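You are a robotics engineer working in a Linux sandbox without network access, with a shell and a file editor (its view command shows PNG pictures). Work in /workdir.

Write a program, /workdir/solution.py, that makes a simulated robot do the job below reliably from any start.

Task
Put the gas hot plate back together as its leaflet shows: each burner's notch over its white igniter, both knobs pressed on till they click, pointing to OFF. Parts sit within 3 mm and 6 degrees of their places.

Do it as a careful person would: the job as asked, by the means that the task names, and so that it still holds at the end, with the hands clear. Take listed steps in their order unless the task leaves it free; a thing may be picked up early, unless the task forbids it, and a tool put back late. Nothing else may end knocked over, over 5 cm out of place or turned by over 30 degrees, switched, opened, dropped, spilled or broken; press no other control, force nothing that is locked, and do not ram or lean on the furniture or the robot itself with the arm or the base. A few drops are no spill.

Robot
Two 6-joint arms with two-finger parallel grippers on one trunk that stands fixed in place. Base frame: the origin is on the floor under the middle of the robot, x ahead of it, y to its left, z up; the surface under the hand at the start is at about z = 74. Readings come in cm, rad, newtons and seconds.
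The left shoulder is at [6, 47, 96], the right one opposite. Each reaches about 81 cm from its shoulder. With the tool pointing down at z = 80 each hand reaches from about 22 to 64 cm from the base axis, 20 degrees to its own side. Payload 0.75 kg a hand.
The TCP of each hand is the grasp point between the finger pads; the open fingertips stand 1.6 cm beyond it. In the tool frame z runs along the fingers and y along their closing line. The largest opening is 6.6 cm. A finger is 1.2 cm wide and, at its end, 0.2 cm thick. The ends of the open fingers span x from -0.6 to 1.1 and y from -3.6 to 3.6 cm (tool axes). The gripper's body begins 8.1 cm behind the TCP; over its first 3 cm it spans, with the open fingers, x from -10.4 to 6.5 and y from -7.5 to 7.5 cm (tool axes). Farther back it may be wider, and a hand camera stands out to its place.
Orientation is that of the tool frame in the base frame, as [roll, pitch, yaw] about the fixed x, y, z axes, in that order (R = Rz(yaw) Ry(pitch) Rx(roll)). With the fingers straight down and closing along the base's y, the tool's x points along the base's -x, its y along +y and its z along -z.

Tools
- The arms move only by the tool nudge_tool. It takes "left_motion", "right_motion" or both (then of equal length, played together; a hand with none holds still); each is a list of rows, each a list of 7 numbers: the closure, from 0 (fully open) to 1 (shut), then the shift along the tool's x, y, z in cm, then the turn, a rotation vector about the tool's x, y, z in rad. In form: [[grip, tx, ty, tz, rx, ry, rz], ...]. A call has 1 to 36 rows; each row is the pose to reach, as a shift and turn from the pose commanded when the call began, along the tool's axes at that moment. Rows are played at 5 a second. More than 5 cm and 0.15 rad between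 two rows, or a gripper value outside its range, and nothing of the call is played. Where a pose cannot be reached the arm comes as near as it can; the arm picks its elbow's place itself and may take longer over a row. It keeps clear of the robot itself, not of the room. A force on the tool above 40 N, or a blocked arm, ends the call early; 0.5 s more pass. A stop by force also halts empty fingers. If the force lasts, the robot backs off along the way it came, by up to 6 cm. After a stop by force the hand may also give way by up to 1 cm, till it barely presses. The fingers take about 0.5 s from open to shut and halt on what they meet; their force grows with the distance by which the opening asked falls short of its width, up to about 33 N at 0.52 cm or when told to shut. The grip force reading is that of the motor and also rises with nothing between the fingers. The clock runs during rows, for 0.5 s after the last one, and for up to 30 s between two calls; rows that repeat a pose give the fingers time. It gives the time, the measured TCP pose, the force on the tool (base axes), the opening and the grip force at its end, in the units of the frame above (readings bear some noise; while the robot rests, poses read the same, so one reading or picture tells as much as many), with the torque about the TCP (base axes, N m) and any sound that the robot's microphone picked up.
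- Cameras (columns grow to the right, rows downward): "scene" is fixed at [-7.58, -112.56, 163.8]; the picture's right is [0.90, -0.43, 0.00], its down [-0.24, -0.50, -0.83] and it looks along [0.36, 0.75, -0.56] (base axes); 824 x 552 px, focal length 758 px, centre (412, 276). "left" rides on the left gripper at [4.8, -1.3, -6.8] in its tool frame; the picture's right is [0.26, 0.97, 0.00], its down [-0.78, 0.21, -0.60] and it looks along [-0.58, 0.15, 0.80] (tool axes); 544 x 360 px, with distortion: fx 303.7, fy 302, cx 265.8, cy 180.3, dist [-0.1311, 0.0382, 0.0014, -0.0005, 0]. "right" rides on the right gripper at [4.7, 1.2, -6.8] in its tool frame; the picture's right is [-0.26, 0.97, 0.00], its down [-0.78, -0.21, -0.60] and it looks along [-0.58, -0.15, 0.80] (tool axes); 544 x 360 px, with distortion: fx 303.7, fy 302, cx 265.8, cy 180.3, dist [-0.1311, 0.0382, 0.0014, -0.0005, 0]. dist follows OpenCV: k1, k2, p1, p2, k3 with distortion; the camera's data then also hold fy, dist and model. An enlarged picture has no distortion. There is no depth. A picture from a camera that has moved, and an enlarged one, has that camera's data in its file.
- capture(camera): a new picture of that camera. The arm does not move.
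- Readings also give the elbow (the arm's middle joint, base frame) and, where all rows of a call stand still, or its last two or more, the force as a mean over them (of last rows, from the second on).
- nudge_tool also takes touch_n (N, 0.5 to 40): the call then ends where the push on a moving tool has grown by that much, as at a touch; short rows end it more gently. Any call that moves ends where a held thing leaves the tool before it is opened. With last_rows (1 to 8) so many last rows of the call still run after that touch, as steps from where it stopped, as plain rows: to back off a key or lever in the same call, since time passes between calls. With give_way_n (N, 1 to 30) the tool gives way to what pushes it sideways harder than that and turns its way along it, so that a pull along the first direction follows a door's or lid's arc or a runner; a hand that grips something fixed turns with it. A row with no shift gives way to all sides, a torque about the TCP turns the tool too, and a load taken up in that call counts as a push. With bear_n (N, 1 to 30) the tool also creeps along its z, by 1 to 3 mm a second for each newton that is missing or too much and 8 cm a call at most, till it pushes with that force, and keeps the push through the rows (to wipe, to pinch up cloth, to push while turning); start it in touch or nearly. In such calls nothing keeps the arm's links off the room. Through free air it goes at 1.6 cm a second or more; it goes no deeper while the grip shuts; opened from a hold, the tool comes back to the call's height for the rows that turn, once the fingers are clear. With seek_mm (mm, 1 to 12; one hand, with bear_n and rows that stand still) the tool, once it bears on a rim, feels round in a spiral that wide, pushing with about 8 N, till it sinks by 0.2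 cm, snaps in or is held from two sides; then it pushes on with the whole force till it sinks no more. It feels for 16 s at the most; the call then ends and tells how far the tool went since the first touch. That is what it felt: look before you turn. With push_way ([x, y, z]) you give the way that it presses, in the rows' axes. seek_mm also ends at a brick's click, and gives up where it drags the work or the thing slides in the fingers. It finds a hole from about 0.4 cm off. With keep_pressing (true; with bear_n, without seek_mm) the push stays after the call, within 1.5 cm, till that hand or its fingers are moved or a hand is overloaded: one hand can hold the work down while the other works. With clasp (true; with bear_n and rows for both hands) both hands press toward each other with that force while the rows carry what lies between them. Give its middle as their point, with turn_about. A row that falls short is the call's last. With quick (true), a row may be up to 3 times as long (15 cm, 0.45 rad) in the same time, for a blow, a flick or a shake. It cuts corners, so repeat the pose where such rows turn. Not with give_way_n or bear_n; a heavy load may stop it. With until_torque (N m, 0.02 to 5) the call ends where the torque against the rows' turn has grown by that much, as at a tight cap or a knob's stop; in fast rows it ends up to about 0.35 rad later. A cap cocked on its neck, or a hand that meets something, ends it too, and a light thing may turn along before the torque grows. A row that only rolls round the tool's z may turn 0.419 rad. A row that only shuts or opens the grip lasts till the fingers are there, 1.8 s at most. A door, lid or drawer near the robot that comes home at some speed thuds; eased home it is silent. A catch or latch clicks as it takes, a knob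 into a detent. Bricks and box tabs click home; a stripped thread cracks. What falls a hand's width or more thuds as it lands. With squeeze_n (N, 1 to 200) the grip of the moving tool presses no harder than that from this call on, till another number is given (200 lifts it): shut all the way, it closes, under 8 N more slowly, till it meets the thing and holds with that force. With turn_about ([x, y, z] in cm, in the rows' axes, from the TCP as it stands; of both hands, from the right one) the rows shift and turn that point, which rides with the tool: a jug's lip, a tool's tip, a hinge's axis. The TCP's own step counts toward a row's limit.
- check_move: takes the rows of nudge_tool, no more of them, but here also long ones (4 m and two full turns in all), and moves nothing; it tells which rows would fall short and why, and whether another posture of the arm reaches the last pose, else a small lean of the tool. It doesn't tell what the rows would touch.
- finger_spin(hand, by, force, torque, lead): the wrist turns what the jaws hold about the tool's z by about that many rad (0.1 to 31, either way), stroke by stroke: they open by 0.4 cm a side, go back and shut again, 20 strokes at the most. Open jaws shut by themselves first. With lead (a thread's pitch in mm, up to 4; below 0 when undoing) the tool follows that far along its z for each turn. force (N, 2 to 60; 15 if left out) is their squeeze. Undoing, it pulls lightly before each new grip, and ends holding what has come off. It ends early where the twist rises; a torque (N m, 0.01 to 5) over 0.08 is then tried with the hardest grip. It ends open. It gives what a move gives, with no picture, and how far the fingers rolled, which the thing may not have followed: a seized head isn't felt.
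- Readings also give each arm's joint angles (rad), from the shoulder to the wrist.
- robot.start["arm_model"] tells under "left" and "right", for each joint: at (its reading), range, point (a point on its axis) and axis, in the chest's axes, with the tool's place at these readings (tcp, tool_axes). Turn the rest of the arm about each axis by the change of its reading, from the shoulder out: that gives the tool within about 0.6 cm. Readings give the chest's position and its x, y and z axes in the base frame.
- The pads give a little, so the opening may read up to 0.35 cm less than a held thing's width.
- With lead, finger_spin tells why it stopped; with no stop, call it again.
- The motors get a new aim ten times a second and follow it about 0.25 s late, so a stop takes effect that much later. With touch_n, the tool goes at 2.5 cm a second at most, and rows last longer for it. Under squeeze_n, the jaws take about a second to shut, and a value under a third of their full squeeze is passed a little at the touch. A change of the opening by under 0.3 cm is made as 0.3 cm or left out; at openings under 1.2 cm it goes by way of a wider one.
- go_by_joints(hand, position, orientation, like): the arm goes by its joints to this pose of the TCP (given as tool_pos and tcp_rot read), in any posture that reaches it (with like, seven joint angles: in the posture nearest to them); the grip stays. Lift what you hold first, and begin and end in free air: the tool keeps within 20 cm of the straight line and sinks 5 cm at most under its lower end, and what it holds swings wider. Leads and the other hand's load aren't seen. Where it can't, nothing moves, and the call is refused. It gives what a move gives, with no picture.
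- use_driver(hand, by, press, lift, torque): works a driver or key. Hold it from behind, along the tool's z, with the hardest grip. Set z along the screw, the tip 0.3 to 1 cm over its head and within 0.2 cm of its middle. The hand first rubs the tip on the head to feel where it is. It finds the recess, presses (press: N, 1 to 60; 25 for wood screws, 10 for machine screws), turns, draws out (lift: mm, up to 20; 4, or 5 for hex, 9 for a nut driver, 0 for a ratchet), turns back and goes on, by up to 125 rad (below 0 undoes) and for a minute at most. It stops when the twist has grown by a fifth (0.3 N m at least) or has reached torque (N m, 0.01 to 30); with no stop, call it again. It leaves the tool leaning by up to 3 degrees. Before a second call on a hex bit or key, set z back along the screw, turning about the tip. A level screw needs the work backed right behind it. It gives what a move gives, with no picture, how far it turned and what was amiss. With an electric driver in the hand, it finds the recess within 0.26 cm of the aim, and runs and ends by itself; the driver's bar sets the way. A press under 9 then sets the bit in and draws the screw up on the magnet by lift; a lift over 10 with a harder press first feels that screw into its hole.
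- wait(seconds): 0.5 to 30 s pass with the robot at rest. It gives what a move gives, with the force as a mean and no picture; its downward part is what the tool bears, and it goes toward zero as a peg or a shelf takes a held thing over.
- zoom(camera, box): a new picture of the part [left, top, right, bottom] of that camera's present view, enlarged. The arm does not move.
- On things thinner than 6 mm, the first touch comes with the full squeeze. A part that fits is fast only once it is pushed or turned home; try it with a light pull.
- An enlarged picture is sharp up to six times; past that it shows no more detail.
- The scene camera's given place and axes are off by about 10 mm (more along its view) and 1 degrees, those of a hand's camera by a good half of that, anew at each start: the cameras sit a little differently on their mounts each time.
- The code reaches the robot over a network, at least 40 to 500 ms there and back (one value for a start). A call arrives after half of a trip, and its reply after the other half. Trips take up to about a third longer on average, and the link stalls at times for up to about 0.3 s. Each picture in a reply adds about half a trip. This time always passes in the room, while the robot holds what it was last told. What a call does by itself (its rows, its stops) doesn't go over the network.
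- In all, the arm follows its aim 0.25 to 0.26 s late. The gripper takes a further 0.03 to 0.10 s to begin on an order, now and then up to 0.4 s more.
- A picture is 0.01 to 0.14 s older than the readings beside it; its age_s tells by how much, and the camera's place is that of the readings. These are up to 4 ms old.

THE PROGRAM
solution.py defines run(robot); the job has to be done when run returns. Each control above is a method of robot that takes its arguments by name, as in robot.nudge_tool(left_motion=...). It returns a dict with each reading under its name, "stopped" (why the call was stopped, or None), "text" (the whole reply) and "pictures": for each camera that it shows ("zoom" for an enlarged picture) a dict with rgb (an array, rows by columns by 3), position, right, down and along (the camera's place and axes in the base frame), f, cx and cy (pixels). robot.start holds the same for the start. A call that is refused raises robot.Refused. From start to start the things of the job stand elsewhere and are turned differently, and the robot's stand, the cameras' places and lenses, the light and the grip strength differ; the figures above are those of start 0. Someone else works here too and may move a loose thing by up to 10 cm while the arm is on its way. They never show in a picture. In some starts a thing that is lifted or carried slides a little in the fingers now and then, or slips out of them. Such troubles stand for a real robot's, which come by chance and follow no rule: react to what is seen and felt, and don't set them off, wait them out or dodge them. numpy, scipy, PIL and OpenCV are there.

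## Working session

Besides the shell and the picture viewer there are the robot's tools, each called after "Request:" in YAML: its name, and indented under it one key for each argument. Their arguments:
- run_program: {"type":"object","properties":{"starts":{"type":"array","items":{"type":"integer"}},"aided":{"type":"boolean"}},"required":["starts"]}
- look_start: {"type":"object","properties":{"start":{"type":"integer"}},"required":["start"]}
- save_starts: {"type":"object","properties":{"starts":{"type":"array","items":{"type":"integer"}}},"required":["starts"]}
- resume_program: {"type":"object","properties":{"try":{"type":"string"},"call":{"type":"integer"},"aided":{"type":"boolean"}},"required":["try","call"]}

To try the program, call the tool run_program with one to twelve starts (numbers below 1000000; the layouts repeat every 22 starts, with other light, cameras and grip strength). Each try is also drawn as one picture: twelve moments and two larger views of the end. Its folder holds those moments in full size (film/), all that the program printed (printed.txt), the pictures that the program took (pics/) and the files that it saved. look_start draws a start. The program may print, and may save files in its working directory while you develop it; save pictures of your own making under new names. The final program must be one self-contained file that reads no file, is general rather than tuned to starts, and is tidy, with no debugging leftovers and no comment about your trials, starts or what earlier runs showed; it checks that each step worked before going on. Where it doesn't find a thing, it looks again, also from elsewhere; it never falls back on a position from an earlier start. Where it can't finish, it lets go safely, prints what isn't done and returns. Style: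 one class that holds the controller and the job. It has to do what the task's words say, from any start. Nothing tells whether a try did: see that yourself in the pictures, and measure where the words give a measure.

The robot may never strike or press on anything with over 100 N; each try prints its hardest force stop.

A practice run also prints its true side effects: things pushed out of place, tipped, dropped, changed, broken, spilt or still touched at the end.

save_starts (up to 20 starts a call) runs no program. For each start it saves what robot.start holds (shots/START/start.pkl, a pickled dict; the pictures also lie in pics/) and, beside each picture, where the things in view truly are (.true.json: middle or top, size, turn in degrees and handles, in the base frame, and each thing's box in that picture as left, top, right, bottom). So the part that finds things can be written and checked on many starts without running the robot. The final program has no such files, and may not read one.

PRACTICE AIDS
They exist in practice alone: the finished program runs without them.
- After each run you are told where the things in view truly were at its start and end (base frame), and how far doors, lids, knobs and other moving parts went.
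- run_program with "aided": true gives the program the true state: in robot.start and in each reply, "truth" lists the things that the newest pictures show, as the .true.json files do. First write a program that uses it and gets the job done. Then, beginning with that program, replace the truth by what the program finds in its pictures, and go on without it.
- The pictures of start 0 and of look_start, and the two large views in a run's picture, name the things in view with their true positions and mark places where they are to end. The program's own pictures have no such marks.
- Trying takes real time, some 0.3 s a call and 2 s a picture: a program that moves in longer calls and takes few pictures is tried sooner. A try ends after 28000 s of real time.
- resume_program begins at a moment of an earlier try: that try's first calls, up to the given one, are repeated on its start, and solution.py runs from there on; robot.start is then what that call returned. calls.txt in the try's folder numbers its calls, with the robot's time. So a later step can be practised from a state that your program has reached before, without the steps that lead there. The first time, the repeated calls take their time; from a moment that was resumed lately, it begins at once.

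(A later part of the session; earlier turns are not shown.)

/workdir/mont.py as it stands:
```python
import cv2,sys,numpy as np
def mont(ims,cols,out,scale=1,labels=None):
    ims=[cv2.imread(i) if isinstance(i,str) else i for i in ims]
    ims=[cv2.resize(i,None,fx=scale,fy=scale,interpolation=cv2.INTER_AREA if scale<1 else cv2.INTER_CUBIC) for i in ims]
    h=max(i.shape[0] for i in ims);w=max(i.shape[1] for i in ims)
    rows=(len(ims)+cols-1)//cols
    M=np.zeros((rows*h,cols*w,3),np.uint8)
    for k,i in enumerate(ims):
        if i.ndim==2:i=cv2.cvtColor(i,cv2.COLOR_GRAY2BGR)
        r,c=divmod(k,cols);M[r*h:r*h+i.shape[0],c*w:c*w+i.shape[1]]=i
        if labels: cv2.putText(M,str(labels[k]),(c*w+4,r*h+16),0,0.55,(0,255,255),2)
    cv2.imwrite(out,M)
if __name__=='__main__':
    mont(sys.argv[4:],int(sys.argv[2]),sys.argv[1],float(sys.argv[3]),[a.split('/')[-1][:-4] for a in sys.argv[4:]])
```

```bash
cd /workdir && cat src/c_vision.py src/d_maps.py
```

```text
# ---------------------------------------------------------------- pictures

def project(lens, points):
    """Pixels of points given in the camera's frame."""
    x, y = np.moveaxis(points[..., :2] / np.maximum(points[..., 2:], 0.1), -1, 0)
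    k1, k2, p1, p2, _ = lens.distortion
    r2 = np.minimum(x * x + y * y, 3)
    radial = 1 + k1 * r2 + k2 * r2 * r2
    return np.stack([x * radial + 2 * p1 * x * y + p2 * (r2 + 2 * x * x),
                     y * radial + p1 * (r2 + 2 * y * y) + 2 * p2 * x * y], -1) * lens.focal + lens.centre


def rays_through(lens, pixels):
    """Directions of pixels, in the camera's frame."""
    flat = ((pixels - lens.centre) / lens.focal).reshape(-1, 1, 2)
    flat = cv2.undistortPoints(flat, np.eye(3), lens.distortion)[:, 0]
    return np.c_[flat, np.ones(len(flat))]


def sample(image, pixels):
    pixels = pixels.astype(np.float32)
    return cv2.remap(image, pixels[..., 0], pixels[..., 1], cv2.INTER_LINEAR, borderMode=cv2.BORDER_REPLICATE)


def pixels_of(view, points):
    return project(view.lens, apply(inv(view.pose), points))


def in_sight(view, points):
    """Whether points fall into the picture and not onto the robot's own fingers."""
    local = apply(inv(view.pose), points)
    column, row = np.moveaxis(np.round(project(view.lens, local)).astype(int), -1, 0)
    rows, columns = view.free.shape
    return view.free[np.clip(row, 0, rows - 1), np.clip(column, 0, columns - 1)] & (local[..., Z] > 2)


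def free_of_fingers(size, lens, mount, opening):
    """Mask of the pixels that the fingers leave free, without the picture's border."""
    mask = np.pad(np.zeros((size[0] - 2, size[1] - 2), np.uint8), 1, constant_values=1)
    window = np.float32([[-1.2, -0.8], [1.2, -0.8], [1.2, 0.8], [-1.2, 0.8]])
    for sign in (1, -1):
        root = np.c_[tuple(grid([-2, 2.3], sign * (opening / 2 + np.array([1.1, 8])), [-3.4, -5.5]))]
        for points in (finger_points(opening, sign, [0, 7]), root):
            points = apply(inv(mount), points)
            hull = cv2.convexHull(np.float32(points[:, :2] / np.maximum(points[:, 2:], 0.2)))
            area, corners = cv2.intersectConvexConvex(hull, window)
            if area > 0:
                border = np.linspace(corners[:, 0], np.roll(corners[:, 0], -1, 0), 12, axis=1).reshape(-1, 2)
                cv2.fillPoly(mask, [np.int32(np.round(project(lens, np.c_[border, np.ones(len(border))])))], 1)
    return cv2.dilate(mask, np.ones((9, 9), np.uint8)) == 0


def outline(shape, pose, view, others):
    """The shape's edge points that show in the view, with their normals and colour contrasts."""
    eye = (inv(pose) @ view.pose)[:3, 3]
    x, y, _, radius, low, high, _, _, rounding = shape.tubes[shape.tubes[:, 5] - shape.tubes[:, 4] > 0.3].T
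    bearing = np.arctan2(eye[Y] - y, eye[X] - x)
    spread = np.arccos(np.minimum(radius / np.hypot(eye[X] - x, eye[Y] - y), 1))
    flanks = [np.c_[x + radius * np.cos(angle), y + radius * np.sin(angle), low + (high - low) * share,
                    np.tile([0, 0, 1], (len(x), 1)), rounding]
              for angle in (bearing + spread, bearing - spread) for share in (0.2, 0.4, 0.6, 0.8)]
    edges = np.vstack([shape.edges, *flanks])
    edges = edges[in_sight(view, apply(pose, edges[:, :3]))]
    points, normals = edges[:, :3], unit(np.cross(edges[:, 3:6], edges[:, :3] - eye))
    rays = np.vstack([points + 0.02 * normals, points - 0.02 * normals]) - eye
    depth, material = cast(shape, eye, rays)
    for other, other_pose in others:
        other_depth, other_material = cast(other, (inv(other_pose) @ view.pose)[:3, 3],
                                           rays @ (inv(other_pose) @ pose)[:3, :3].T)
        depth, material = np.minimum(depth, other_depth), np.where(other_depth < depth, other_material, material)
    depth, material = depth.reshape(2, -1), material.reshape(2, -1)
    mix = CONTRAST[material[0], material[1]]
    seen = mix.any(1) & (np.abs(depth.min(0) - 1) * norm(points - eye, axis=1) < 0.25)
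    points = points + normals * (edges[:, 6] * np.where(depth[0] > depth[1], 1, -1))[:, None]
    return Record(points=points[seen], normals=normals[seen], mix=mix[seen])


def edge_pixels(lens, pose, edges):
    """For a pose in the camera's frame: the edges' pixels and normals, and their slopes by that pose."""
    points, normals = apply(pose, edges.points), edges.normals @ pose[:3, :3].T
    pixels = project(lens, points)
    across = unit(project(lens, points + 0.01 * np.cross(normals, unit(points))) - pixels)[:, ::-1] * [-1, 1]
    across *= np.sign(((project(lens, points + 0.01 * normals) - pixels) * across).sum(1))[:, None]
    slopes = np.stack([((project(lens, points + 1e-3 * pose[:3, axis]) - pixels) * across).sum(1) / 1e-3
                       for axis in (X, Y, Z)], 1)
    return pixels, across, np.c_[slopes, np.cross(edges.points, slopes)]


def find_edges(image, pixels, across, mix, reach):
    """Offset and strength of the likeliest edge across each pixel, within the reach."""
    steps = np.arange(-reach - 3, reach + 3.01, 0.5)
    lines = pixels[:, None] + steps[:, None] * across[:, None]
    colours = sum(sample(image, lines + k * across[:, None, ::-1] * [-1, 1]) for k in (-1, 0, 1)) / 3
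    rise = 2 * gaussian_filter1d(np.einsum("nsc,nc->ns", colours, mix), 1.4, axis=1, order=1)
    before, here, after, steps = rise[:, 5:-7], rise[:, 6:-6], rise[:, 7:-5], steps[6:-6]
    merit = np.where((here > before) & (here >= after) & (here > 2), np.minimum(here, 25 + 0.2 * here), 0)
    best = np.arange(len(pixels)), (merit * np.exp(-(steps / reach) ** 2)).argmax(1)
    fine = (before - after)[best] / np.minimum((before - 2 * here + after)[best], -1e-6)
    return steps[best[1]] + 0.25 * np.clip(fine, -1, 1), np.where(merit[best] > 0, here[best], 0)


def fit_edges(edges_in, pose, views, doubt, reaches):
    """Moves a pose until its edges lie on those in the views.

    doubt holds the standard deviations of the pose at the outset, reaches the search widths (cm)
    of the rounds. The result's score is the share of the edge points that were found.
    """
    prior, guess = np.diag(1 / np.square(doubt)), pose
    for number, reach in enumerate(reaches):
        if number % 2 == 0:
            outlines = [(view, edges_in(view, pose)) for view in views]
        rows = []
        for view, edges in outlines:
            if len(edges.points):
                local = inv(view.pose) @ pose
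                scale = view.lens.focal[0] / np.median(apply(local, edges.points)[:, Z])
                width = np.clip(reach * scale, 2, 40)
                pixels, across, slopes = edge_pixels(view.lens, local, edges)
                offset, strength = find_edges(view.image, pixels, across, edges.mix, width)
                rows.append(np.c_[slopes, offset, strength, np.tile([width, scale], (len(offset), 1))])
        if sum(map(len, rows)) < 12:
            return Record(pose=guess, score=0.0, count=0, certainty=0 * prior)
        slopes, (offset, strength, width, scale) = np.vstack(rows)[:, :6], np.vstack(rows)[:, 6:].T
        step, home = np.zeros(6), to_vector(inv(pose) @ guess)
        for narrowing in 0.7 ** np.arange(6):
            spread = np.maximum(0.4 * width * narrowing, np.maximum(0.35, 0.015 * scale))
            weight = 0.15 * np.minimum(strength / 15, 1) / (spread + (offset - slopes @ step) ** 2 / spread) ** 2
            certainty = (slopes.T * weight) @ slopes
            step = np.linalg.solve(certainty + prior, (slopes.T * weight) @ offset + prior @ home)
        pose = pose @ from_vector(step)
    found = (np.abs(offset - slopes @ step) < np.maximum(0.9, 0.045 * scale)) & (strength > 3)
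    return Record(pose=pose, score=found.mean(), count=found.sum(), certainty=certainty)


WIDE, NARROW = (0.8, 0.6, 0.4, 0.25, 0.15, 0.1, 0.08, 0.08), (0.3, 0.2, 0.12, 0.08, 0.08, 0.08)


def fit(shape, pose, views, doubt, reaches=NARROW, others=()):
    return fit_edges(lambda view, at: outline(shape, at, view, others), pose, views, doubt, reaches)


def slide_onto_edges(shape, pose, view, reach):
    """The pose swung about the camera, by up to reach pixels, to where its outline matches best."""
    edges = outline(shape, pose, view, ())
    if len(edges.points) < 12:
        return pose
    pixels, across, _ = edge_pixels(view.lens, inv(view.pose) @ pose, edges)
    blurred = cv2.GaussianBlur(view.image, (0, 0), 2)
    slopes = np.dstack([cv2.Sobel(blurred, -1, 1, 0), cv2.Sobel(blurred, -1, 0, 1)]) / 8 * view.free[..., None]
    slopes = np.pad(slopes, ((reach + 40,) * 2, (reach + 40,) * 2, (0, 0)))
    some = slice(None, None, len(pixels) // 250 + 1)
    mixes = np.c_[edges.mix * across[:, :1], edges.mix * across[:, 1:]][some]
    middle, span, tries = pixels.mean(0), 2 * reach + 1, []
    for angle in (0, -0.035, 0.035):
        corners = np.round((pixels[some] - middle) @ turn(Z, angle)[:2, :2].T + middle).astype(int) + 40
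        match = sum(np.clip(slopes[y:y + span:2, x:x + span:2] @ mix, 0, 5) for (x, y), mix in zip(corners, mixes))
        row, column = np.unravel_index(match.argmax(), match.shape)
        tries.append((match.max(), angle, 2 * column - reach, 2 * row - reach))
    _, angle, *moved = max(tries)
    old, new = unit(rays_through(view.lens, np.array([middle, middle + moved])))
    swing = from_vector([0, 0, 0, *angle * new]) @ from_vector([0, 0, 0, *np.cross(old, new)])
    return view.pose @ swing @ inv(view.pose) @ pose


def fit_mount(side, lens, image):
    """The camera's pose on the hand, from a picture of its own wide open fingers."""
    mount, lines = MOUNT[side], []
    for sign in (1, -1):
        tip, back = finger_points(FULL_OPENING - 0.017, sign, [0, 1]).reshape(2, 4, 3)
        for start, run, count in ((tip[0], tip[2] - tip[0], 10), (tip[1], 2.6 * (back[1] - tip[1]), 16),
                                  (tip[2], 3.6 * (back[2] - tip[2]), 16), (tip[0], tip[1] - tip[0], 2)):
            points = start + np.linspace(0, 1, count + 2)[1:-1, None] * run
            normals = unit(np.cross(run, points - mount[:3, 3]))
            outward = np.sign(((points - [0.2, sign * (FULL_OPENING / 2 + 0.3), 0]) * normals).sum(1))
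            lines.append(np.c_[points, normals * outward[:, None]])
    lines = np.vstack(lines)
    edges = Record(points=lines[:, :3], normals=lines[:, 3:], mix=np.tile([0.45, 0.35, 0.2], (len(lines), 1)))
    _, across, _ = edge_pixels(lens, inv(mount), edges)
    light = cv2.GaussianBlur(np.log(image @ np.float32(edges.mix[0]) + 10), (0, 0), 2)
    slopes = np.dstack([cv2.Sobel(light, -1, 1, 0), cv2.Sobel(light, -1, 0, 1)]) / 8
    moves = np.c_[tuple(grid(np.linspace(-1.4, 1.4, 36), np.linspace(-1.4, 1.4, 36), np.linspace(-1.8, 1.8, 25)))]
    pixels = project(lens, apply(inv(mount), edges.points) - moves[:, None])
    match = np.clip((sample(slopes, pixels) * across).sum(-1), -0.02, 0.06).sum(1)
    view = Record(image=image, lens=lens, pose=mount @ shift(*moves[match.argmax()]))
    hand = fit_edges(lambda *_: edges, np.eye(4), [view], [0.4] * 3 + [0.007] * 3, (0.2, 0.15, 0.1, 0.06, 0.06))
    return inv(hand.pose) @ view.pose, hand.score


def face_notch(kind, pose, views):
    """A burner's pose turned so that x points at its notch, and how plainly that showed."""
    angles = np.arange(720) * DEG / 2
    inner = kind.radius - 0.79
    along, across = np.linspace(inner + 0.12, kind.radius - 0.2, 6), np.linspace(-0.25, 0.25, 6)
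    lines = [(np.c_[along, np.full(6, sign * 0.36)], [0, sign * 0.06]) for sign in (1, -1)]
    lines.append((np.c_[np.full(6, inner), across], [-0.05, 0]))
    total, seen = np.zeros((3, 720)), np.zeros((3, 720))
    for view in views:
        for k, (line, step) in enumerate(lines):
            points = apply(pose @ turn(Z, angles), np.c_[np.vstack([line + step, line - step]), np.full(12, 1.98)])
            colours = np.log(sample(view.image, pixels_of(view, points)) + 20)
            visible = in_sight(view, points).all(1)
            total[k] += visible * np.sqrt(norm((colours[:, :6] - colours[:, 6:]).mean(1), axis=1))
            seen[k] += visible
    merit = gaussian_filter1d((total / np.maximum(seen, 1)).sum(0), 2, mode="wrap")
    best = merit.argmax()
    return pose @ turn(Z, angles[best]), merit[best] / (np.roll(merit, -best)[60:-60].max() + 1e-6)


# ---------------------------------------------------------------- maps of the table from above

CELL = 0.25
MAP_X, MAP_Y = np.meshgrid(np.arange(10, 100, CELL), np.arange(-80, 80, CELL), indexing="ij")


def cells_of(points):
    return (np.clip((points[..., X] - MAP_X[0, 0]) / CELL + 0.5, 0, MAP_X.shape[0] - 1).astype(int),
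            np.clip((points[..., Y] - MAP_Y[0, 0]) / CELL + 0.5, 0, MAP_Y.shape[1] - 1).astype(int))


def distance_from(pose):
    return np.hypot(MAP_X - pose[X, 3], MAP_Y - pose[Y, 3])


def widen(heights, radius):
    size = 2 * round(radius / CELL) + 1
    return cv2.dilate(heights, cv2.getStructuringElement(cv2.MORPH_ELLIPSE, (size, size)))


def from_above(view, height):
    """The picture laid on the map at that height, and where it shows anything."""
    points = np.dstack([MAP_X, MAP_Y, np.full(MAP_X.shape, height)])
    return sample(view.image, pixels_of(view, points)), in_sight(view, points)


def heights_of(shape, pose, radius):
    """Map of the height of a shape's upper side; zero beside it."""
    near = distance_from(pose) < radius
    eye = pose[:3, 3] + [0, 0, 1000]
    rays = np.c_[MAP_X[near], MAP_Y[near], np.full(near.sum(), pose[Z, 3])] - eye
    depth, _ = cast(shape, apply(inv(pose), eye[None])[0], rays @ pose[:3, :3])
    heights = np.zeros(MAP_X.shape, np.float32)
    heights[near] = np.maximum(eye[Z] - 1000 * depth, 0)
    return heights


def best_matches(evidence, template, radius, yaws, count):
    """(merit, pose) of the places where the map agrees best with template(x, y), turned by any yaw."""
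    steps = np.arange(-radius, radius + CELL / 2, CELL)
    x, y = np.meshgrid(steps, steps, indexing="ij")
    merit, best_yaw = np.full(MAP_X.shape, -np.inf, np.float32), np.zeros(MAP_X.shape)
    for yaw in yaws:
        kernel = np.float32(template(x * np.cos(yaw) + y * np.sin(yaw), y * np.cos(yaw) - x * np.sin(yaw)))
        match = cv2.filter2D(np.float32(evidence), -1, kernel / kernel[kernel > 0].sum(),
                             borderType=cv2.BORDER_CONSTANT)
        merit, best_yaw = np.maximum(merit, match), np.where(match > merit, yaw, best_yaw)
    matches = []
    for _ in range(count):
        cell = np.unravel_index(merit.argmax(), merit.shape)
        matches.append((float(merit[cell]), shift(MAP_X[cell], MAP_Y[cell], 0) @ turn(Z, best_yaw[cell])))
        merit[distance_from(matches[-1][1]) < 3] = -np.inf
    return matches


def plate_template(x, y):
    beyond = np.maximum(np.abs(x) - 11, np.abs(y) - 19)
    boss = np.hypot(x - BURNER_X, np.abs(y) - SEAT_Y) < 2.9
    return np.where(boss, -3, np.where(beyond < 0, 1, np.where(beyond < 2, -1, 0)))


def find_plate(view, top):
    """The best fit of the plate in one view, given roughly the height of its top."""
    colours, seen = from_above(view, top)
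    red, green, blue = np.moveaxis(colours + 1, -1, 0)
    evidence = seen * np.where((red > 1.3 * green) & (red > 1.15 * blue) & (green < 1.25 * blue), 1, -1)
    fits = []
    for _, spot in best_matches(evidence, plate_template, 24, DEG * np.arange(0, 360, 5), 3):
        for flip, rise in zip(*grid([0, np.pi], [0, -1.5, 1.5])):
            pose = slide_onto_edges(PLATE, shift(0, 0, top + rise) @ spot @ turn(Z, flip), view, 40)
            fits.append(fit(PLATE, pose, [view], [3, 3, 3, 0.1, 0.1, 0.2], (1.5, 1.2, *WIDE)))
        if any(result.score > 0.7 and result.count > 200 for result in fits):
            break
    return max(fits, key=lambda result: result.score * result.count)
```

```bash
cd /workdir && cat src/e_job.py
```

```text
# ---------------------------------------------------------------- the job

TABLE_Z, BOARD_THICKNESS = 74.0, 1.2
RUN_UP = DEG * np.array([1.0, 4.0, 2.2, 1.6, 1.8, 1.6])


class Trouble(Exception):
    """A step did not go as planned."""


class HotPlateJob:
    """Drives both arms through the steps of the leaflet."""

    def __init__(self, robot):
        self.robot, self.state = robot, robot.start
        self.plate, self.parts = None, []
        self.arms = []
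        for name, side in (("left", LEFT), ("right", RIGHT)):
            arm = Record(name=name, side=side, offsets=np.zeros(6), base=np.zeros(3), mount=MOUNT[side],
                         opening=FULL_OPENING, part=None, grasp=None, lag=np.zeros(6), sense=np.ones(6),
                         in_step=False, parked=False)
            self.read(arm)
            arm.aim = inverse(side, arm.reading)
            arm.given_mount = inv(arm.reading) @ self.camera_pose(robot.start["pictures"][name])
            self.arms.append(arm)

    # ------------------------------------------------------------ readings

    def read(self, arm):
        arm.reading = shift(*self.state[f"{arm.name}_tool_pos"])
        arm.reading[:3, :3] = Rotation.from_euler("xyz", self.state[f"{arm.name}_tcp_rot"]).as_matrix()
        arm.width = self.state[f"{arm.name}_grip_width"]

    @staticmethod
    def camera_pose(picture):
        pose = shift(*picture["position"])
        pose[:3, :3] = Rotation.from_matrix(np.c_[picture["right"], picture["down"], picture["along"]]).as_matrix()
        return pose

    @staticmethod
    def tool_at(arm, joints):
        return shift(*arm.base) @ forward(arm.side, joints + arm.offsets)

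    def tool(self, arm):
        """Where the tool truly is."""
        return self.tool_at(arm, inverse(arm.side, arm.reading))

    @staticmethod
    def solve(arm, tool):
        """The joint readings at which the tool is truly at this pose."""
        return inverse(arm.side, shift(*-arm.base) @ tool) - arm.offsets

    def look(self, arm, around=None, radius=0.0):
        """A picture from the hand camera, enlarged around a point if one is given."""
        if around is None:
            picture = self.robot.capture(camera=arm.name)["pictures"][arm.name]
        else:
            local = apply(inv(self.tool(arm) @ arm.mount), around[None])[0]
            size = np.array(arm.size[::-1])
            half = size / 2 * np.clip(2 * radius * arm.lens.focal[1] / max(local[Z], 1) / size[1], 0.36, 0.98)
            middle = np.clip(project(arm.lens, local), half, size - half)
            box = np.r_[middle - half, middle + half]
            picture = self.robot.zoom(camera=arm.name, box=box.round().astype(int).tolist())["pictures"]["zoom"]
        lens = Record(focal=np.array([picture["f"], picture.get("fy", picture["f"])]),
                      centre=np.array([picture["cx"], picture["cy"]]) - 0.5,
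                      distortion=np.array(picture.get("dist", np.zeros(5)), float))
        image = np.float32(picture["rgb"])
        if around is None:
            arm.lens, arm.size = lens, image.shape[:2]
        arm.reading = self.camera_pose(picture) @ inv(arm.given_mount)
        return Record(image=image, lens=lens, pose=self.tool(arm) @ arm.mount, arm=arm,
                      joints=inverse(arm.side, arm.reading),
                      free=free_of_fingers(image.shape, lens, arm.mount, arm.width))

    # ------------------------------------------------------------ motion

    def play(self, arm, waypoints, **options):
        """Runs the arm through these joint angles, in rows short enough for the robot."""
        path = [arm.aim]
        for joints in waypoints:
            poses = forward(arm.side, np.linspace(path[-1], joints, 9))
            moves = 8 * to_vector(inv(poses[:-1]) @ poses[1:])
            rows = 1 + int(max(norm(moves[:, :3], axis=1).max() / 3.5, norm(moves[:, 3:], axis=1).max() / 0.12))
            path += list(np.linspace(path[-1], joints, rows + 1)[1:])
        closure = 1 - arm.opening / FULL_OPENING
        arm.parked = False
        for first in range(0, len(path) - 1, 24):
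            stretch = np.array(path[first:first + 25])
            poses = forward(arm.side, stretch)
            rows = [[closure, *row] for row in to_vector(inv(poses[0]) @ poses[1:]).tolist()]
            self.state = self.robot.nudge_tool(**{f"{arm.name}_motion": rows}, **options)
            self.read(arm)
            arm.aim = stretch[-1]
            miss = to_vector(inv(poses[-1]) @ arm.reading)
            if self.state["stopped"] or options or norm(miss[:3]) > 8 or norm(miss[3:]) > 0.2:
                arm.aim, arm.in_step = inverse(arm.side, arm.reading), False
                if not options:
                    raise Trouble(f"the {arm.name} arm stopped: {self.state['stopped'] or 'it fell short'}")

    def get_in_step(self, arm):
        """Rows count from the robot's commanded pose; one absolute move makes that known again."""
        if not arm.in_step:
            pose = forward(arm.side, arm.aim)
            self.state = self.robot.go_by_joints(
                hand=arm.name, position=pose[:3, 3].tolist(), like=np.insert(arm.aim, 2, 0).tolist(),
                orientation=Rotation.from_matrix(pose[:3, :3]).as_euler("xyz").tolist())
            self.read(arm)
            arm.in_step = True

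    def set_opening(self, arm, opening):
        arm.opening = min(opening, FULL_OPENING)
        self.play(arm, [arm.aim] * 3)

    def travel(self, arm, joints):
        """Goes to a posture through free air, lifting the shoulder wherever things are near."""
        for other in self.arms:
            if other is not arm and not other.parked:
                self.park(other)
        self.fly(arm, joints)

    def fly(self, arm, joints):
        hull = hand_hull(arm.side, arm.width)[0]
        if arm.part:
            hull = np.vstack([hull, apply(inv(arm.grasp), arm.part.kind.shape.edges[::5, :3])])
        heights = self.flying_heights()
        path = np.linspace(arm.aim, joints, 2 + int(np.abs(joints - arm.aim) @ [25, 25, 15, 8, 8, 6]))
        lifted = path.copy()
        for _ in range(3):
            points = apply(self.tool_at(arm, lifted), hull)
            lever = norm(points[..., :2] - shoulder(arm.side)[:2], axis=-1)
            lifted[:, 1] -= maximum_filter1d(np.maximum((heights[cells_of(points)] - points[..., Z]) / lever, 0).max(1), 3)
        self.play(arm, [*lifted, lifted[-1], joints, joints])
        self.get_in_step(arm)

    def park(self, arm):
        self.fly(arm, inverse(arm.side, shift(27, -55 * arm.side, 104) @ hand_pose(np.pi, 0)))
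        arm.parked = True

    def line_up(self, arm, goal):
        """Comes down on a tool pose with a run-up, so that each joint's friction always acts the same way."""
        joints = self.solve(arm, goal)
        arm.sense = np.where(self.solve(arm, shift(0, 0, -1) @ goal) < joints - 1e-4, -1, 1)
        arm.sense[[1, 2, 4]] = 1, 1, -1
        aim = joints + arm.sense * DEAD_BAND + arm.lag
        start = aim - arm.sense * RUN_UP
        self.play(arm, [start, *np.linspace(start, aim, 9)])
        return joints - inverse(arm.side, arm.reading)

    def glide(self, arm, goal, heights, sense=1):
        """Moves the tool along the vertical over a pose."""
        joints = self.solve(arm, shift(0, 0, heights) @ goal)
        self.play(arm, joints + sense * arm.sense * DEAD_BAND + arm.lag)

    def lower(self, arm, goal, beyond=0.5):
        """Lowers the tool onto a pose, aiming at most so far beyond it; gives the height that is left."""
        aim = (self.tool_at(arm, arm.aim - arm.sense * DEAD_BAND - arm.lag) - goal)[Z, 3]
        left = (self.tool(arm) - goal)[Z, 3]
        limit, step = aim - left - beyond, left - 0.12
        for _ in range(4):
            end = max(aim - step, limit)
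            self.glide(arm, goal, np.linspace(aim, end, 2 + int((aim - end) / 0.25))[1:])
            aim, left = end, (self.tool(arm) - goal)[Z, 3]
            if left < 0.07 or aim <= limit:
                break
            step = max(left, 0.15)
        return left

    def rise(self, arm, height):
        self.glide(arm, self.tool(arm), np.linspace(0, height, 2 + int(height / 0.5)), -1)

    def settle_over(self, arm, target, probes, tolerance):
        """Lines the tool up until the probes (tool frame) lie over their places.

        target() looks and gives the tool pose that is wanted; the last one is returned.
        """
        goal, arm.lag = target(), np.zeros(6)
        for attempt in range(10):
            error = self.line_up(arm, goal)
            goal = target()
            miss = norm((apply(self.tool(arm), probes) - apply(goal, probes))[:, :2], axis=1).max()
            print(f"      settle {attempt} miss {miss:.2f} err", np.round(error / DEG, 2)) #DBG
            if miss < tolerance * (1 + 0.15 * attempt) and abs((self.tool(arm) - goal)[Z, 3]) < 0.45:
                return goal
            arm.lag = arm.lag + error * (0.5 if attempt else 1)
        raise Trouble(f"the {arm.name} hand could not be lined up")

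    # ------------------------------------------------------------ room

    def terrain(self, without=None):
        """Map of the height of everything on the table and of the robot's own platform."""
        heights = np.maximum(heights_of(PLATE, self.plate, 23), self.plate[Z, 3] - PLATE_HEIGHT)
        heights[MAP_X < 20] = shoulder(LEFT)[Z] - 10
        for part in self.parts:
            if part is not without and all(part is not arm.part for arm in self.arms):
                heights = np.maximum(heights, heights_of(part.kind.shape, part.pose, part.kind.radius + 2))
        return np.float32(heights)

    def flying_heights(self):
        if self.plate is None:
            return np.full(MAP_X.shape, TABLE_Z + 16)
        return np.maximum(widen(self.terrain(), 2.5) + 1.5, self.plate[Z, 3] + 0.5)

    def room(self, without=None, seat=None):
        """The terrain widened a little and a lot; what a seat holds is left out."""
        heights = self.terrain(without)
        if seat is not None:
            heights[distance_from(seat) < 3.3] = self.plate[Z, 3]
        return widen(heights, 0.5), widen(heights, 1.25)

    def tool_costs(self, arm, tools, opening, room):
        """Cost of tool poses by posture and by the room for the hand; infinite where they won't do."""
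        costs = strain(self.solve(arm, tools))
        good = np.isfinite(costs)
        costs[good] += 0.5 * strain(self.solve(arm, shift(0, 0, 3) @ tools[good]))
        hull, margins = hand_hull(arm.side, opening)
        extra = []
        for some in np.array_split(tools[good], good.sum() // 3000 + 1):
            points = apply(some, hull)
            cells, level = cells_of(points), points[..., Z] - margins
            tight, wide = ((level - heights[cells]).min(-1) for heights in room)
            extra.append(np.where(tight < 0, np.inf, np.clip(-2 * wide, 0, 2)))
        costs[good] += np.concatenate(extra)
        return costs

    def viewpoints(self, arm, point, distance):
        """Tool poses that aim the camera at a point from so far, with their costs."""
        tools = hand_pose(*grid(DEG * np.arange(0, 360, 15), DEG * np.arange(-10, 41, 10)))
        tools[:, :3, 3] = point - apply(tools @ arm.mount, np.array([[0, -0.15 * distance, distance]]))[:, 0]
        heights = self.flying_heights()
        return tools, self.tool_costs(arm, tools, FULL_OPENING, (heights, heights))

    # ------------------------------------------------------------ calibration

    def find_hot_plate(self):
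        """Looks over the table with either hand until the plate shows."""
        top = TABLE_Z + BOARD_THICKNESS + PLATE_HEIGHT
        for x, y, heading in ((34, 14, 165), (38, 30, 180), (30, 4, 200), (40, 18, 130), (26, 20, 180)):
            for arm in self.arms:
                tool = shift(x, -arm.side * y, 106) @ hand_pose(-arm.side * heading * DEG, 0)
                self.travel(arm, inverse(arm.side, tool))
                found = find_plate(self.look_past_fingers(arm), top)
                if found.score > 0.65 and found.count > 200:
                    self.plate = shift(*found.pose[:3, 3]) @ turn(Z, yaw_of(found.pose))
                    return
        raise Trouble("the hot plate was not found")

    def look_past_fingers(self, arm):
        """A picture, with the camera's place on the hand taken from the fingers in it."""
        view = self.look(arm)
        mount, _ = fit_mount(arm.side, view.lens, view.image)
        view.pose = self.tool(arm) @ mount
        view.free = free_of_fingers(view.image.shape, view.lens, mount, arm.width)
        return view

    def calibrate(self):
        """Looks at the plate from many postures to learn each arm's joint offsets and camera mount."""
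        sightings = []
        for arm in sorted(self.arms, key=lambda arm: arm.parked):
            seats = apply(self.plate, np.array([[x, y, 0] for x in (KNOB_X, BURNER_X) for y in (SEAT_Y, -SEAT_Y)]))
            seats = seats[np.argsort(norm(seats - shoulder(arm.side), axis=1))]
            postures = []
            for point, distance in ((seats[0], 30), (seats[1], 24), (seats[2], 27), (seats[:2].mean(0), 21)):
                tools, costs = self.viewpoints(arm, point, distance)
                postures += list(self.solve(arm, tools[(costs < 4) & (tools[:, Z, 3] > self.plate[Z, 3] + 9)]))
            chosen = [min(postures, key=lambda joints: abs(joints[5]))]
            while len(chosen) < 9:
                spread = norm((np.array(postures)[:, None] - chosen) * [4, 4, 2, 1.5, 1.5, 0.5], axis=2).min(1)
                chosen.append(postures[spread.argmax()])
            views = []
            for joints in sorted(chosen, key=lambda joints: joints[5]):
                self.travel(arm, joints)
                views.append(self.look(arm))
            arm.mount, score = fit_mount(arm.side, arm.lens, np.mean([view.image for view in views], 0))
            print("mount", arm.name, to_vector(inv(MOUNT[arm.side]) @ arm.mount).round(3), round(score, 2)) #DBG
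            for view in views:
                view.pose = self.tool_at(arm, view.joints) @ arm.mount
                view.free = free_of_fingers(view.image.shape, view.lens, arm.mount, FULL_OPENING)
                found = fit(PLATE, slide_onto_edges(PLATE, self.plate, view, 60), [view],
                            [3, 3, 3, 0.1, 0.1, 0.1], (1.5, 1.2, *WIDE))
                if found.score < 0.6:
                    found = find_plate(view, self.plate[Z, 3])
                print("   plate view", round(found.score, 2), found.count, to_vector(inv(self.plate) @ found.pose).round(2)) #DBG
                if found.score > 0.6 and found.count > 120:
                    sightings.append((view, inv(view.pose) @ found.pose, found.certainty))
            if sum(view.arm is arm for view, _, _ in sightings) < 4:
                raise Trouble(f"the {arm.name} camera saw too little of the hot plate")
        self.adjust(sightings)

    def adjust(self, sightings):
        """The plate's pose and the arms' errors that explain the sightings best."""
        plate, mounts = self.plate, [arm.mount for arm in self.arms]
        doubt = np.r_[5, 5, 5, 1, np.tile([0.03] * 6 + [0.25] * 3 + [0.03] * 3 + [0.004] * 3, 2)]
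        noise = np.diag(np.square([0.04] * 3 + [0.002] * 3))
        weights = [inv(np.linalg.cholesky(inv(certainty + np.eye(6)) + noise)) for _, _, certainty in sightings]

        def misfit(scaled):
            values = scaled * doubt
            self.plate = plate @ shift(*values[:3]) @ turn(Z, values[3])
            for arm, mount, own in zip(self.arms, mounts, values[4:].reshape(2, -1)):
                arm.offsets, arm.base, arm.mount = own[:6], own[6:9], from_vector(own[9:]) @ mount
            errors = [weight @ to_vector(inv(self.tool_at(view.arm, view.joints) @ view.arm.mount @ seen) @ self.plate)
                      for (view, seen, _), weight in zip(sightings, weights)]
            return np.concatenate([*errors, scaled])

        result = least_squares(misfit, np.zeros(len(doubt)), max_nfev=8)
        result = least_squares(misfit, result.x, loss="cauchy", f_scale=2.5, max_nfev=12)
        misfit(result.x)
        print("calibrated", self.plate[:3, 3].round(2), round(yaw_of(self.plate) / DEG, 2), "rms", result.fun[:-len(doubt)].reshape(-1, 6).std(0).round(2)) #DBG
        for arm in self.arms: print("  ", (arm.offsets / DEG).round(2), arm.base.round(2)) #DBG

    # ------------------------------------------------------------ measuring

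    def scenery(self, without=None):
        """Shapes that can hide or lie behind another."""
        things = [(part.kind.shape, part.pose) for part in self.parts if part is not without]
        return things if without is None else things + [(PLATE, self.plate)]

    def refit(self, part, views, doubt, reaches=NARROW):
        """Fits a part anew from where it is thought to be; gives the share of its outline that was found."""
        near = [thing for thing in self.scenery(part) if norm((thing[1] - part.pose)[:3, 3]) < 32]
        found = fit(part.kind.shape, part.pose, views, doubt, reaches, near)
        part.pose = found.pose
        if part.kind.material == BRASS:
            turned, plainness = face_notch(part.kind, part.pose, views)
            print(f"      notch {yaw_of(inv(part.pose) @ turned) / DEG:.1f} plain {plainness:.2f}") #DBG
            if plainness > 1.2:
                part.pose = turned
        self.show(views[-1], part, f"{part.kind.name} {found.score:.2f} {found.count}") #DBG
        return found.score if found.count > 20 else 0.0

    def plate_in(self, view):
        """The plate as this view shows it, which takes out what is left of the arm's errors nearby."""
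        found = fit(PLATE, self.plate, [view], [0.12] * 3 + [0.003] * 3, NARROW, self.scenery())
        print(f"      plate {found.score:.2f} {found.count}", to_vector(inv(self.plate) @ found.pose).round(3)) #DBG
        return found.pose if found.score > 0.5 and found.count > 40 else self.plate

    def measure_held(self, arm, view):
        """Learns how the part lies in the fingers."""
        part = arm.part
        part.pose = self.tool(arm) @ inv(arm.grasp)
        score = self.refit(part, [view], [0.3] * 3 + [0.06] * 3, WIDE)
        grasp = inv(part.pose) @ self.tool(arm)
        print(f"      held {score:.2f} width {arm.width}", to_vector(arm.grasp @ inv(grasp)).round(3)) #DBG
        arm.grasp = grasp
        return score

    def study(self, part):
        """Looks closely at a loose part from two sides."""
        centre = apply(part.pose, np.array([[0, 0, part.kind.height / 2]]))[0]
        arm = min(self.arms, key=lambda arm: norm(centre - shoulder(arm.side)))
        tools, costs = self.viewpoints(arm, centre, 17 + part.kind.radius)
        sights = unit(apply(tools, arm.mount[None, :3, 3])[:, 0] - centre)
        first = (costs + 8 * (1 - sights[:, Z])).argmin()
        second = (costs + 6 * np.abs(norm(sights - sights[first], axis=1) - 0.6)).argmin()
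        views = []
        for tool in tools[[first, second]]:
            self.travel(arm, self.solve(arm, tool))
            views.append(self.look(arm, centre, part.kind.radius + 2))
        return self.refit(part, views, [1, 1, 1, 0.3, 0.3, 0.3], WIDE)

    # ------------------------------------------------------------ handling

    def pick(self, arm, part, grasp):
        """Takes a part with the tool at this pose in its frame, and lifts it."""
        kind = part.kind
        hover = kind.height + 1.0

        def target():
            view = self.look(arm, part.pose[:3, 3] + [0, 0, kind.height / 2], kind.radius + 1.5)
            if self.refit(part, [view], [0.3, 0.3, 0.15, 0.02, 0.02, 0.03]) < 0.4:
                raise Trouble(f"the {kind.name} is no longer where it lay")
            return shift(0, 0, hover) @ part.pose @ grasp

        self.travel(arm, self.solve(arm, shift(0, 0, hover + 1.5) @ part.pose @ grasp))
        goal = shift(0, 0, -hover) @ self.settle_over(arm, target, np.array([[PAD_X, 0, 1]]), 0.12)
        self.set_opening(arm, kind.grasps.opening)
        left = self.lower(arm, goal)
        print("   at grasp", to_vector(inv(goal) @ self.tool(arm)).round(3), round(left, 2)) #DBG
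        arm.grasp = inv(part.pose) @ self.tool(arm)
        self.set_opening(arm, 0)
        arm.part = part
        print("   width", arm.width) #DBG
        self.rise(arm, hover)
        self.measure_held(arm, self.look(arm))

    def hold_over(self, arm, seat):
        """Lines the held part up just over a seat (plate frame); gives the tool pose that seats it."""
        kind = arm.part.kind
        hover = kind.entry + 0.7

        def target():
            view = self.look(arm)
            self.measure_held(arm, view)
            return shift(0, 0, hover) @ self.plate_in(view) @ seat @ arm.grasp

        probes = ring(kind.radius if kind.turns <= 4 else 0, 0, 4)
        self.travel(arm, self.solve(arm, shift(0, 0, hover + 1.5) @ self.plate @ seat @ arm.grasp))
        return shift(0, 0, -hover) @ self.settle_over(arm, target, apply(inv(arm.grasp), probes), 0.07)

    def release(self, arm):
        part = arm.part
        part.pose = self.tool(arm) @ inv(arm.grasp)
        self.set_opening(arm, part.kind.grasps.opening)
        arm.part = None
        self.rise(arm, part.kind.height + 1.5)
        self.set_opening(arm, FULL_OPENING)

    def seat_error(self, arm, part, seat):
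        view = self.look(arm)
        score = self.refit(part, [view], [0.3] * 3 + [0.06] * 3, WIDE)
        return to_vector(inv(self.plate_in(view) @ seat) @ part.pose), score

    def direct_plan(self, part, seat):
        kind, plans = part.kind, []
        seats = seat @ turn(Z, np.arange(kind.turns) * 2 * np.pi / kind.turns)
        here, there = self.room(part), self.room(part, self.plate @ seat)
        for arm in self.arms:
            grasps = kind.grasps
            costs = grasps.costs + self.tool_costs(arm, part.pose @ grasps.hands, grasps.opening, here)
            costs = costs + self.tool_costs(arm, (self.plate @ seats)[:, None] @ grasps.hands, grasps.opening, there)
            k, g = np.unravel_index(costs.argmin(), costs.shape)
            plans.append((costs[k, g], arm, grasps.hands[g], seats[k]))
        return min(plans, key=lambda plan: plan[0])

    def show(self, view, part, text): #DBG
        self.shown = getattr(self, "shown", 0) + 1 #DBG
        im = (255 * (view.image[..., ::-1] / 255.) ** 0.7).astype(np.uint8).copy() #DBG
        for shape, pose, others, col in ((part.kind.shape, part.pose, self.scenery(part), (0, 255, 0)), (PLATE, self.plate, self.scenery(), (255, 255, 0))): #DBG
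            e = outline(shape, pose, view, others) #DBG
            for p in pixels_of(view, apply(pose, e.points)): cv2.circle(im, tuple(np.round(p * 16).astype(int)), 8, col, -1, cv2.LINE_AA, 4) #DBG
        a, b = pixels_of(view, apply(part.pose, np.array([[0, 0, part.kind.height], [1, 0, part.kind.height]]))) #DBG
        cv2.line(im, tuple(a.astype(int)), tuple(b.astype(int)), (255, 0, 255)) #DBG
        cv2.putText(im, f"{self.shown} {text}", (4, 16), 0, 0.55, (0, 255, 255), 2) #DBG
        cv2.imwrite(f"fit{self.shown:03d}.jpg", im) #DBG
        print(f"      [fit{self.shown}] {text}", part.pose[:3, 3].round(2), f"tilt {tilt_of(part.pose) / DEG:.1f} yaw {yaw_of(part.pose) / DEG:.1f}") #DBG
```

```bash
cd /workdir && cat x_common.py x1.py lib.py; cat summ.py
```

```text
def setup(robot):
    np.set_printoptions(precision=3, suppress=True, linewidth=170)
    job = HotPlateJob(robot)
    for arm in job.arms:
        job.park(arm)
    job.find_hot_plate()
    job.calibrate()
    names = {"burner knob": (KNOB, 90), "drip pan": (PAN, 0), "large burner": (LARGE_BURNER, -90), "small burner": (SMALL_BURNER, -90),
             "large burner cap": (LARGE_CAP, 0), "small burner cap": (SMALL_CAP, 0), "burner grate": (GRATE, 0)}
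    for t in robot.start["truth"]:
        if t["name"] in names:
            kind, d = names[t["name"]]
            tilt = t["tilt"] * DEG * (1 if kind is GRATE else -1)
            job.parts.append(Record(kind=kind, pose=shift(*t["centre"]) @ turn(Y, tilt) @ turn(Z, (t["yaw"] + d) * DEG) @ shift(0, 0, -kind.height / 2)))
    return job


def run(robot):
    job = setup(robot)
    for kind, y in STEPS:
        part = min([p for p in job.parts if p.kind is kind and not hasattr(p, "done")], key=lambda p: -y * p.pose[Y, 3])
        part.done = True
        seat = shift(0, y, 0) @ kind.seat
        print("==", kind.name, y)
        job.study(part)
        cost, arm, grasp, seat = job.direct_plan(part, seat)
        print("plan", cost, arm.name, "lean", np.arcsin(grasp[2, 0]) / DEG)
        if not np.isfinite(cost): continue
        try:
            job.pick(arm, part, grasp)
            goal = job.hold_over(arm, seat)
            left = job.lower(arm, goal, 0.8)
            print("   lowered", left, to_vector(inv(seat) @ inv(job.plate) @ job.tool(arm) @ inv(arm.grasp)), job.state[arm.name + "_ft_force"], job.state["text"][-200:] if "lick" in job.state["text"] else "")
            if kind is KNOB:
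                for f in (8, 15, 25):
                    job.play(arm, [arm.aim] * 10, bear_n=f, push_way=(-job.tool(arm)[Z, :3]).tolist())
                    print("   bear", f, (job.tool(arm) - goal)[:3, 3], job.state["stopped"], [l for l in job.state["text"].split("\n") if not l.startswith(("left_", "right_", "chest", "time", "truth"))][:4])
                    if "lick" in job.state["text"]: break
            job.release(arm)
            print("   RESULT", *job.seat_error(arm, part, seat))
        except Trouble as t:
            print("TROUBLE", t)
            job.set_opening(arm, FULL_OPENING); arm.part = None; job.rise(arm, 4)
    for arm in job.arms: job.park(arm)
import glob
exec(''.join(open(f).read() for f in sorted(glob.glob('/workdir/src/[a-d]_*.py'))))
import pickle,json,time
from mont import mont
np.set_printoptions(precision=2,suppress=True,linewidth=170)
def mklens(p): return Record(focal=np.array([p['f'],p.get('fy',p['f'])]),centre=np.array([p['cx'],p['cy']])-0.5,distortion=np.array(p.get('dist',np.zeros(5)),float))
def readT(r,h):
    T=shift(*r[h+'_tool_pos']);T[:3,:3]=Rotation.from_euler('xyz',r[h+'_tcp_rot']).as_matrix();return T
def draw(view,items,scale=1,others=()):
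    im=cv2.resize((255*(np.float32(view.image)[...,::-1]/255.)**0.7).astype(np.uint8),None,fx=scale,fy=scale,interpolation=cv2.INTER_CUBIC)
    im[~cv2.resize(view.free.astype(np.uint8),im.shape[1::-1],interpolation=0).astype(bool),0]//=2
    for k,(shape,pose) in enumerate(items):
        e=outline(shape,pose,view,[it for j,it in enumerate(items) if j!=k]+list(others))
        if len(e.points):
          for p in (pixels_of(view,apply(pose,e.points))+0.5)*scale-0.5: cv2.circle(im,tuple(np.round(p*16).astype(int)),10,[(0,255,0),(255,255,0),(255,0,255)][k%3],-1,cv2.LINE_AA,4)
    return im
import json,glob,pickle,sys
ab={'gas hot plate':'HP','drip pan':'pan','large burner':'LB','small burner':'SB','large burner cap':'LC','small burner cap':'SC','burner grate':'gr','burner knob':'kn','hot plate board':'bd'}
for s in list(range(24)):
    T={}
    for f in glob.glob(f'shots/{s}/pics/*.true.json'):
        for t in json.load(open(f))['things']:
            T[(t['name'],tuple(t['centre']))]=t
    o=[]
    for k in sorted(T):
        t=T[k]
        o.append(f"{ab.get(t['name'],t['name'])}({t['centre'][0]:.0f},{t['centre'][1]:.0f}"+(f",y{t['yaw']:.0f}" if t['name'] in('gas hot plate',) else '')+(f",T{t['tilt']}" if t['tilt'] else '')+")")
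    d=pickle.load(open(f'shots/{s}/start.pkl','rb'))
    print(s,' '.join(o),'z',[t['foot_top_z'][0] for t in T.values() if t['name']=='gas hot plate'], d['chest position'])
```

View /workdir/start0/pics/000_scene.png

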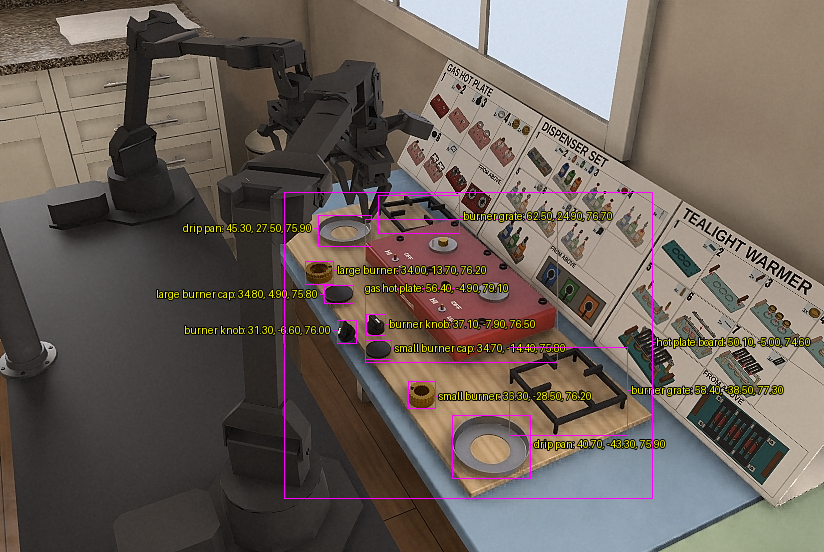

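```bash
cd /workdir && python summ.py | head -22; ls runs; cat x2.py
```

```text
0 gr(58,-38) gr(62,25,T5) kn(31,-7,T29) kn(37,-8) pan(41,-43) pan(45,28) HP(56,-5,y-89) bd(50,-5) LB(34,14) LC(35,5) SB(36,-28) SC(35,-14) z [75.2] [0.0, -0.02, 96.01]
1 gr(63,-47) gr(64,26) kn(40,-12) kn(47,-9) pan(42,-47) pan(47,25) HP(62,-11,y-91) bd(56,-11) LB(38,8,T24) LC(44,-0) SB(57,-35) SC(44,-22) z [75.2] [-0.0, 0.0, 96.0]
2 gr(53,-38,T5) gr(56,44,T5) kn(28,-8,T31) kn(30,-1) pan(34,-31) pan(36,37) HP(53,3,y-90) bd(47,3) LB(35,22) LC(34,9) SB(35,-16) SC(35,-8) z [75.2] [-0.01, 0.0, 96.0]
3 gr(66,32) gr(67,-29,T5) kn(36,-5,T35) kn(43,-5) pan(44,35) pan(46,-35) HP(61,-1,y-90) bd(55,-1) LB(38,18) LC(43,9) SB(40,-22) SC(40,-12) z [75.2] [-0.01, -0.02, 96.02]
4 gr(51,31) gr(56,-36) kn(27,2,T27) kn(28,-4,T35) pan(34,30) pan(38,-39) HP(53,-6,y-89) bd(47,-6) LB(34,13) LC(34,4) SB(32,-28) SC(29,-17) z [75.2] [0.01, -0.0, 96.01]
5 gr(55,35) gr(56,-39,T5) kn(33,4) kn(34,-4) pan(32,37) pan(33,-34) HP(53,1,y-89) bd(46,1) LB(34,19) LC(34,11) SB(32,-18) SC(31,-10) z [75.2] [0.01, -0.0, 96.0]
6 gr(66,-37) gr(68,30) kn(38,0,T28) kn(39,-9) pan(45,-35) pan(47,37) HP(63,-4,y-91) bd(57,-4) LB(52,21) LC(42,18) SB(39,-24) SC(44,-15) z [75.2] [-0.02, 0.0, 96.01]
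7 gr(52,40,T5) gr(57,-34) kn(27,10,T32) kn(31,-4) pan(36,36) pan(40,-31) HP(53,-2,y88) bd(46,1) LB(34,20) LC(34,11) SB(34,-18) SC(34,-10) z [75.2] [0.01, 0.01, 96.0]
8 gr(56,24) gr(57,-47,T5) kn(33,-13) kn(44,19) pan(35,-44) pan(38,31) HP(54,-7,y-90) bd(47,-7) LB(33,12) LC(36,3) SB(42,-34) SC(31,-27) z [75.2] [-0.0, -0.01, 95.99]
9 gr(54,-36) gr(54,35,T5) kn(27,17,T30) kn(27,-5,T30) pan(33,36) pan(38,-42) HP(52,-5,y-90) bd(46,-5) LB(59,21) LC(29,6) SB(34,-5) SC(28,-26,T39) soap dispenser leaflet(77,-2) z [75.2] [-0.0, 0.0, 96.0]
10 gr(62,40) gr(62,-37,T5) kn(32,-17,T28) kn(36,4) pan(36,-32) pan(36,41) HP(57,3,y-90) bd(50,3) LB(46,29) LC(36,11) SB(57,-22) SC(34,-4) z [75.2] [-0.01, 0.0, 96.01]
11 gr(58,29) gr(63,-34,T5) kn(31,3,T32) kn(32,-6,T32) pan(37,33) pan(41,-45) HP(56,-5,y-89) bd(50,-5) LB(35,13) LC(38,5) SB(37,-26) SC(41,-15) z [75.2] [-0.02, -0.0, 96.02]
12 gr(54,28) gr(57,-37) kn(32,-9) kn(49,15) pan(33,-44) pan(33,32) HP(53,-8,y-89) bd(46,-8) LB(34,13) LC(32,0) SB(30,-28) SC(35,-20) z [75.2] [-0.01, 0.01, 96.01]
13 gr(60,27,T5) gr(61,-48) kn(33,-19,T27) kn(43,-30) pan(39,-50) pan(42,23) HP(58,-12,y-88) bd(52,-12) LB(39,6) LC(36,-4) SB(37,-31) SC(40,-18) z [75.2] [-0.0, -0.01, 96.01]
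14 gr(60,-48) gr(60,23) kn(36,-12) kn(44,-42) pan(39,26) pan(40,-54) HP(58,-14,y-91) bd(51,-14) LB(35,7) LC(40,-4) SB(37,-37) SC(41,-23) z [75.2] [0.02, 0.01, 95.99]
15 gr(53,-43,T5) gr(60,38,T5) kn(31,3,T30) kn(41,-1) pan(35,-42) pan(37,29) HP(56,-3,y-91) bd(50,-3) LB(38,15) LC(38,7) SB(42,-31) SC(33,-11) z [75.2] [0.0, -0.01, 95.99]
16 gr(61,28) gr(61,-44,T4) kn(36,-16) kn(37,-2) pan(36,-44) pan(38,32) HP(56,-4,y-89) bd(50,-4) LB(38,14) LC(38,5) SB(56,-30) SC(38,-23) z [75.2] [0.0, 0.0, 95.99]
17 gr(58,-22) gr(59,49,T5) kn(31,13,T29) kn(33,4) pan(40,47) pan(42,-24) HP(56,9,y-91) bd(50,9) LB(36,29) LC(40,20) SB(33,-10) SC(38,-3) z [75.2] [-0.01, 0.01, 96.0]
18 gr(58,31) gr(58,-46) kn(50,18) kn(53,-32) pan(37,-38) pan(40,30) HP(56,-7,y-91) bd(50,-7) LB(34,11) LC(38,3) SB(33,-26) SC(39,-18) z [75.2] [0.01, -0.01, 96.0]
19 gr(51,44) gr(56,-32,T5) kn(27,0,T31) kn(52,31) pan(32,41) pan(37,-29) HP(52,8,y-90) bd(46,8) LB(35,28) LC(34,14) SB(28,-11) SC(34,1) z [75.2] [0.01, -0.0, 95.99]
20 gr(59,20) gr(59,-52) kn(35,-8) kn(55,-34) pan(38,-46) pan(44,21) HP(57,-11,y-90) bd(51,-11) LB(38,8) LC(39,-1) SB(33,-29,T30) SC(40,-18) z [75.2] [0.0, 0.02, 96.0]
21 gr(59,-24) gr(60,35) kn(36,8) kn(48,-18) pan(41,-30) pan(45,44) HP(58,6,y-92) bd(52,6) LB(35,31) LC(34,15) SB(39,-13) SC(38,-5) z [75.2] [0.02, -0.0, 96.0]
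003_start1
004_start0
005_start0
006_start0
006_start4
006_start5
007_start0
007_start5
008_start5
009_start0
010_start5
011_start5
012_start5
013_start5
014_start5
015_start5
016_start0
016_start5


def run(robot):
    np.set_printoptions(precision=2, suppress=True, linewidth=170)
    job = HotPlateJob(robot)
    for arm in job.arms: job.park(arm)
    out = []
    for arm, p, hd, lean in ((job.arms[0], (33, 4, 90), 100, 4), (job.arms[0], (58, 4, 90), -60, 33), (job.arms[1], (50, -8, 90), 0, 15)):
        G = shift(*p) @ hand_pose(hd * DEG, lean * DEG); q = inverse(arm.side, G)
        job.travel(arm, q)
        s = np.where(inverse(arm.side, shift(0, 0, -1) @ G) < q - 1e-4, -1, 1); s[[1, 2, 4]] = 1, 1, -1
        print(p, q, s)
        for name, up, hold, prof in (("a8", 1, 1, np.linspace(0, 1, 9)[1:]), ("a8h", 1, 4, np.linspace(0, 1, 9)[1:]), ("a3h", 1, 4, np.linspace(0, 1, 4)[1:]), ("a1h", 1, 4, [.5, 1]),
                                     ("b8", 2, 3, np.linspace(0, 1, 9)[1:]), ("b16", 2, 3, np.linspace(0, 1, 17)[1:]), ("bease", 2, 3, 1 - np.linspace(1, 0, 11)[1:] ** 2), ("a18", 1, 3, np.linspace(0, 1, 19)[1:])):
            E = []
            for k in range(7):
                aim = q + np.random.normal(size=6) * 0.1 * DEG
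                st = aim - s * RUN_UP * (np.array([3, 1.3, 1.6, 2, 2, 2]) if up == 2 else 1)
                job.play(arm, [st] * (hold + 1) + [st + (aim - st) * t for t in prof])
                e = inverse(arm.side, arm.reading) - aim; d = (arm.reading - forward(arm.side, aim))[:3, 3]
                job.play(arm, [aim + (inverse(arm.side, shift(0, 0, -z) @ G) - q) for z in (.25, .5, .75, 1)])
                d2 = (arm.reading - forward(arm.side, arm.aim))[:3, 3]
                E.append(np.r_[e / DEG, 10 * d, 10 * (d2 - d)])
            E = np.array(E); print(f"{name:6s}", E.mean(0)[:6], "sd", E.std(0)[:6], "mm", E.std(0)[6:9], "drift", np.sqrt((E[:, 9:] ** 2).mean(0)))
        job.play(arm, [aim - s * RUN_UP * t for t in np.linspace(0, 1.5, 8)]); print("rising", (inverse(arm.side, arm.reading) - arm.aim) / DEG)
```

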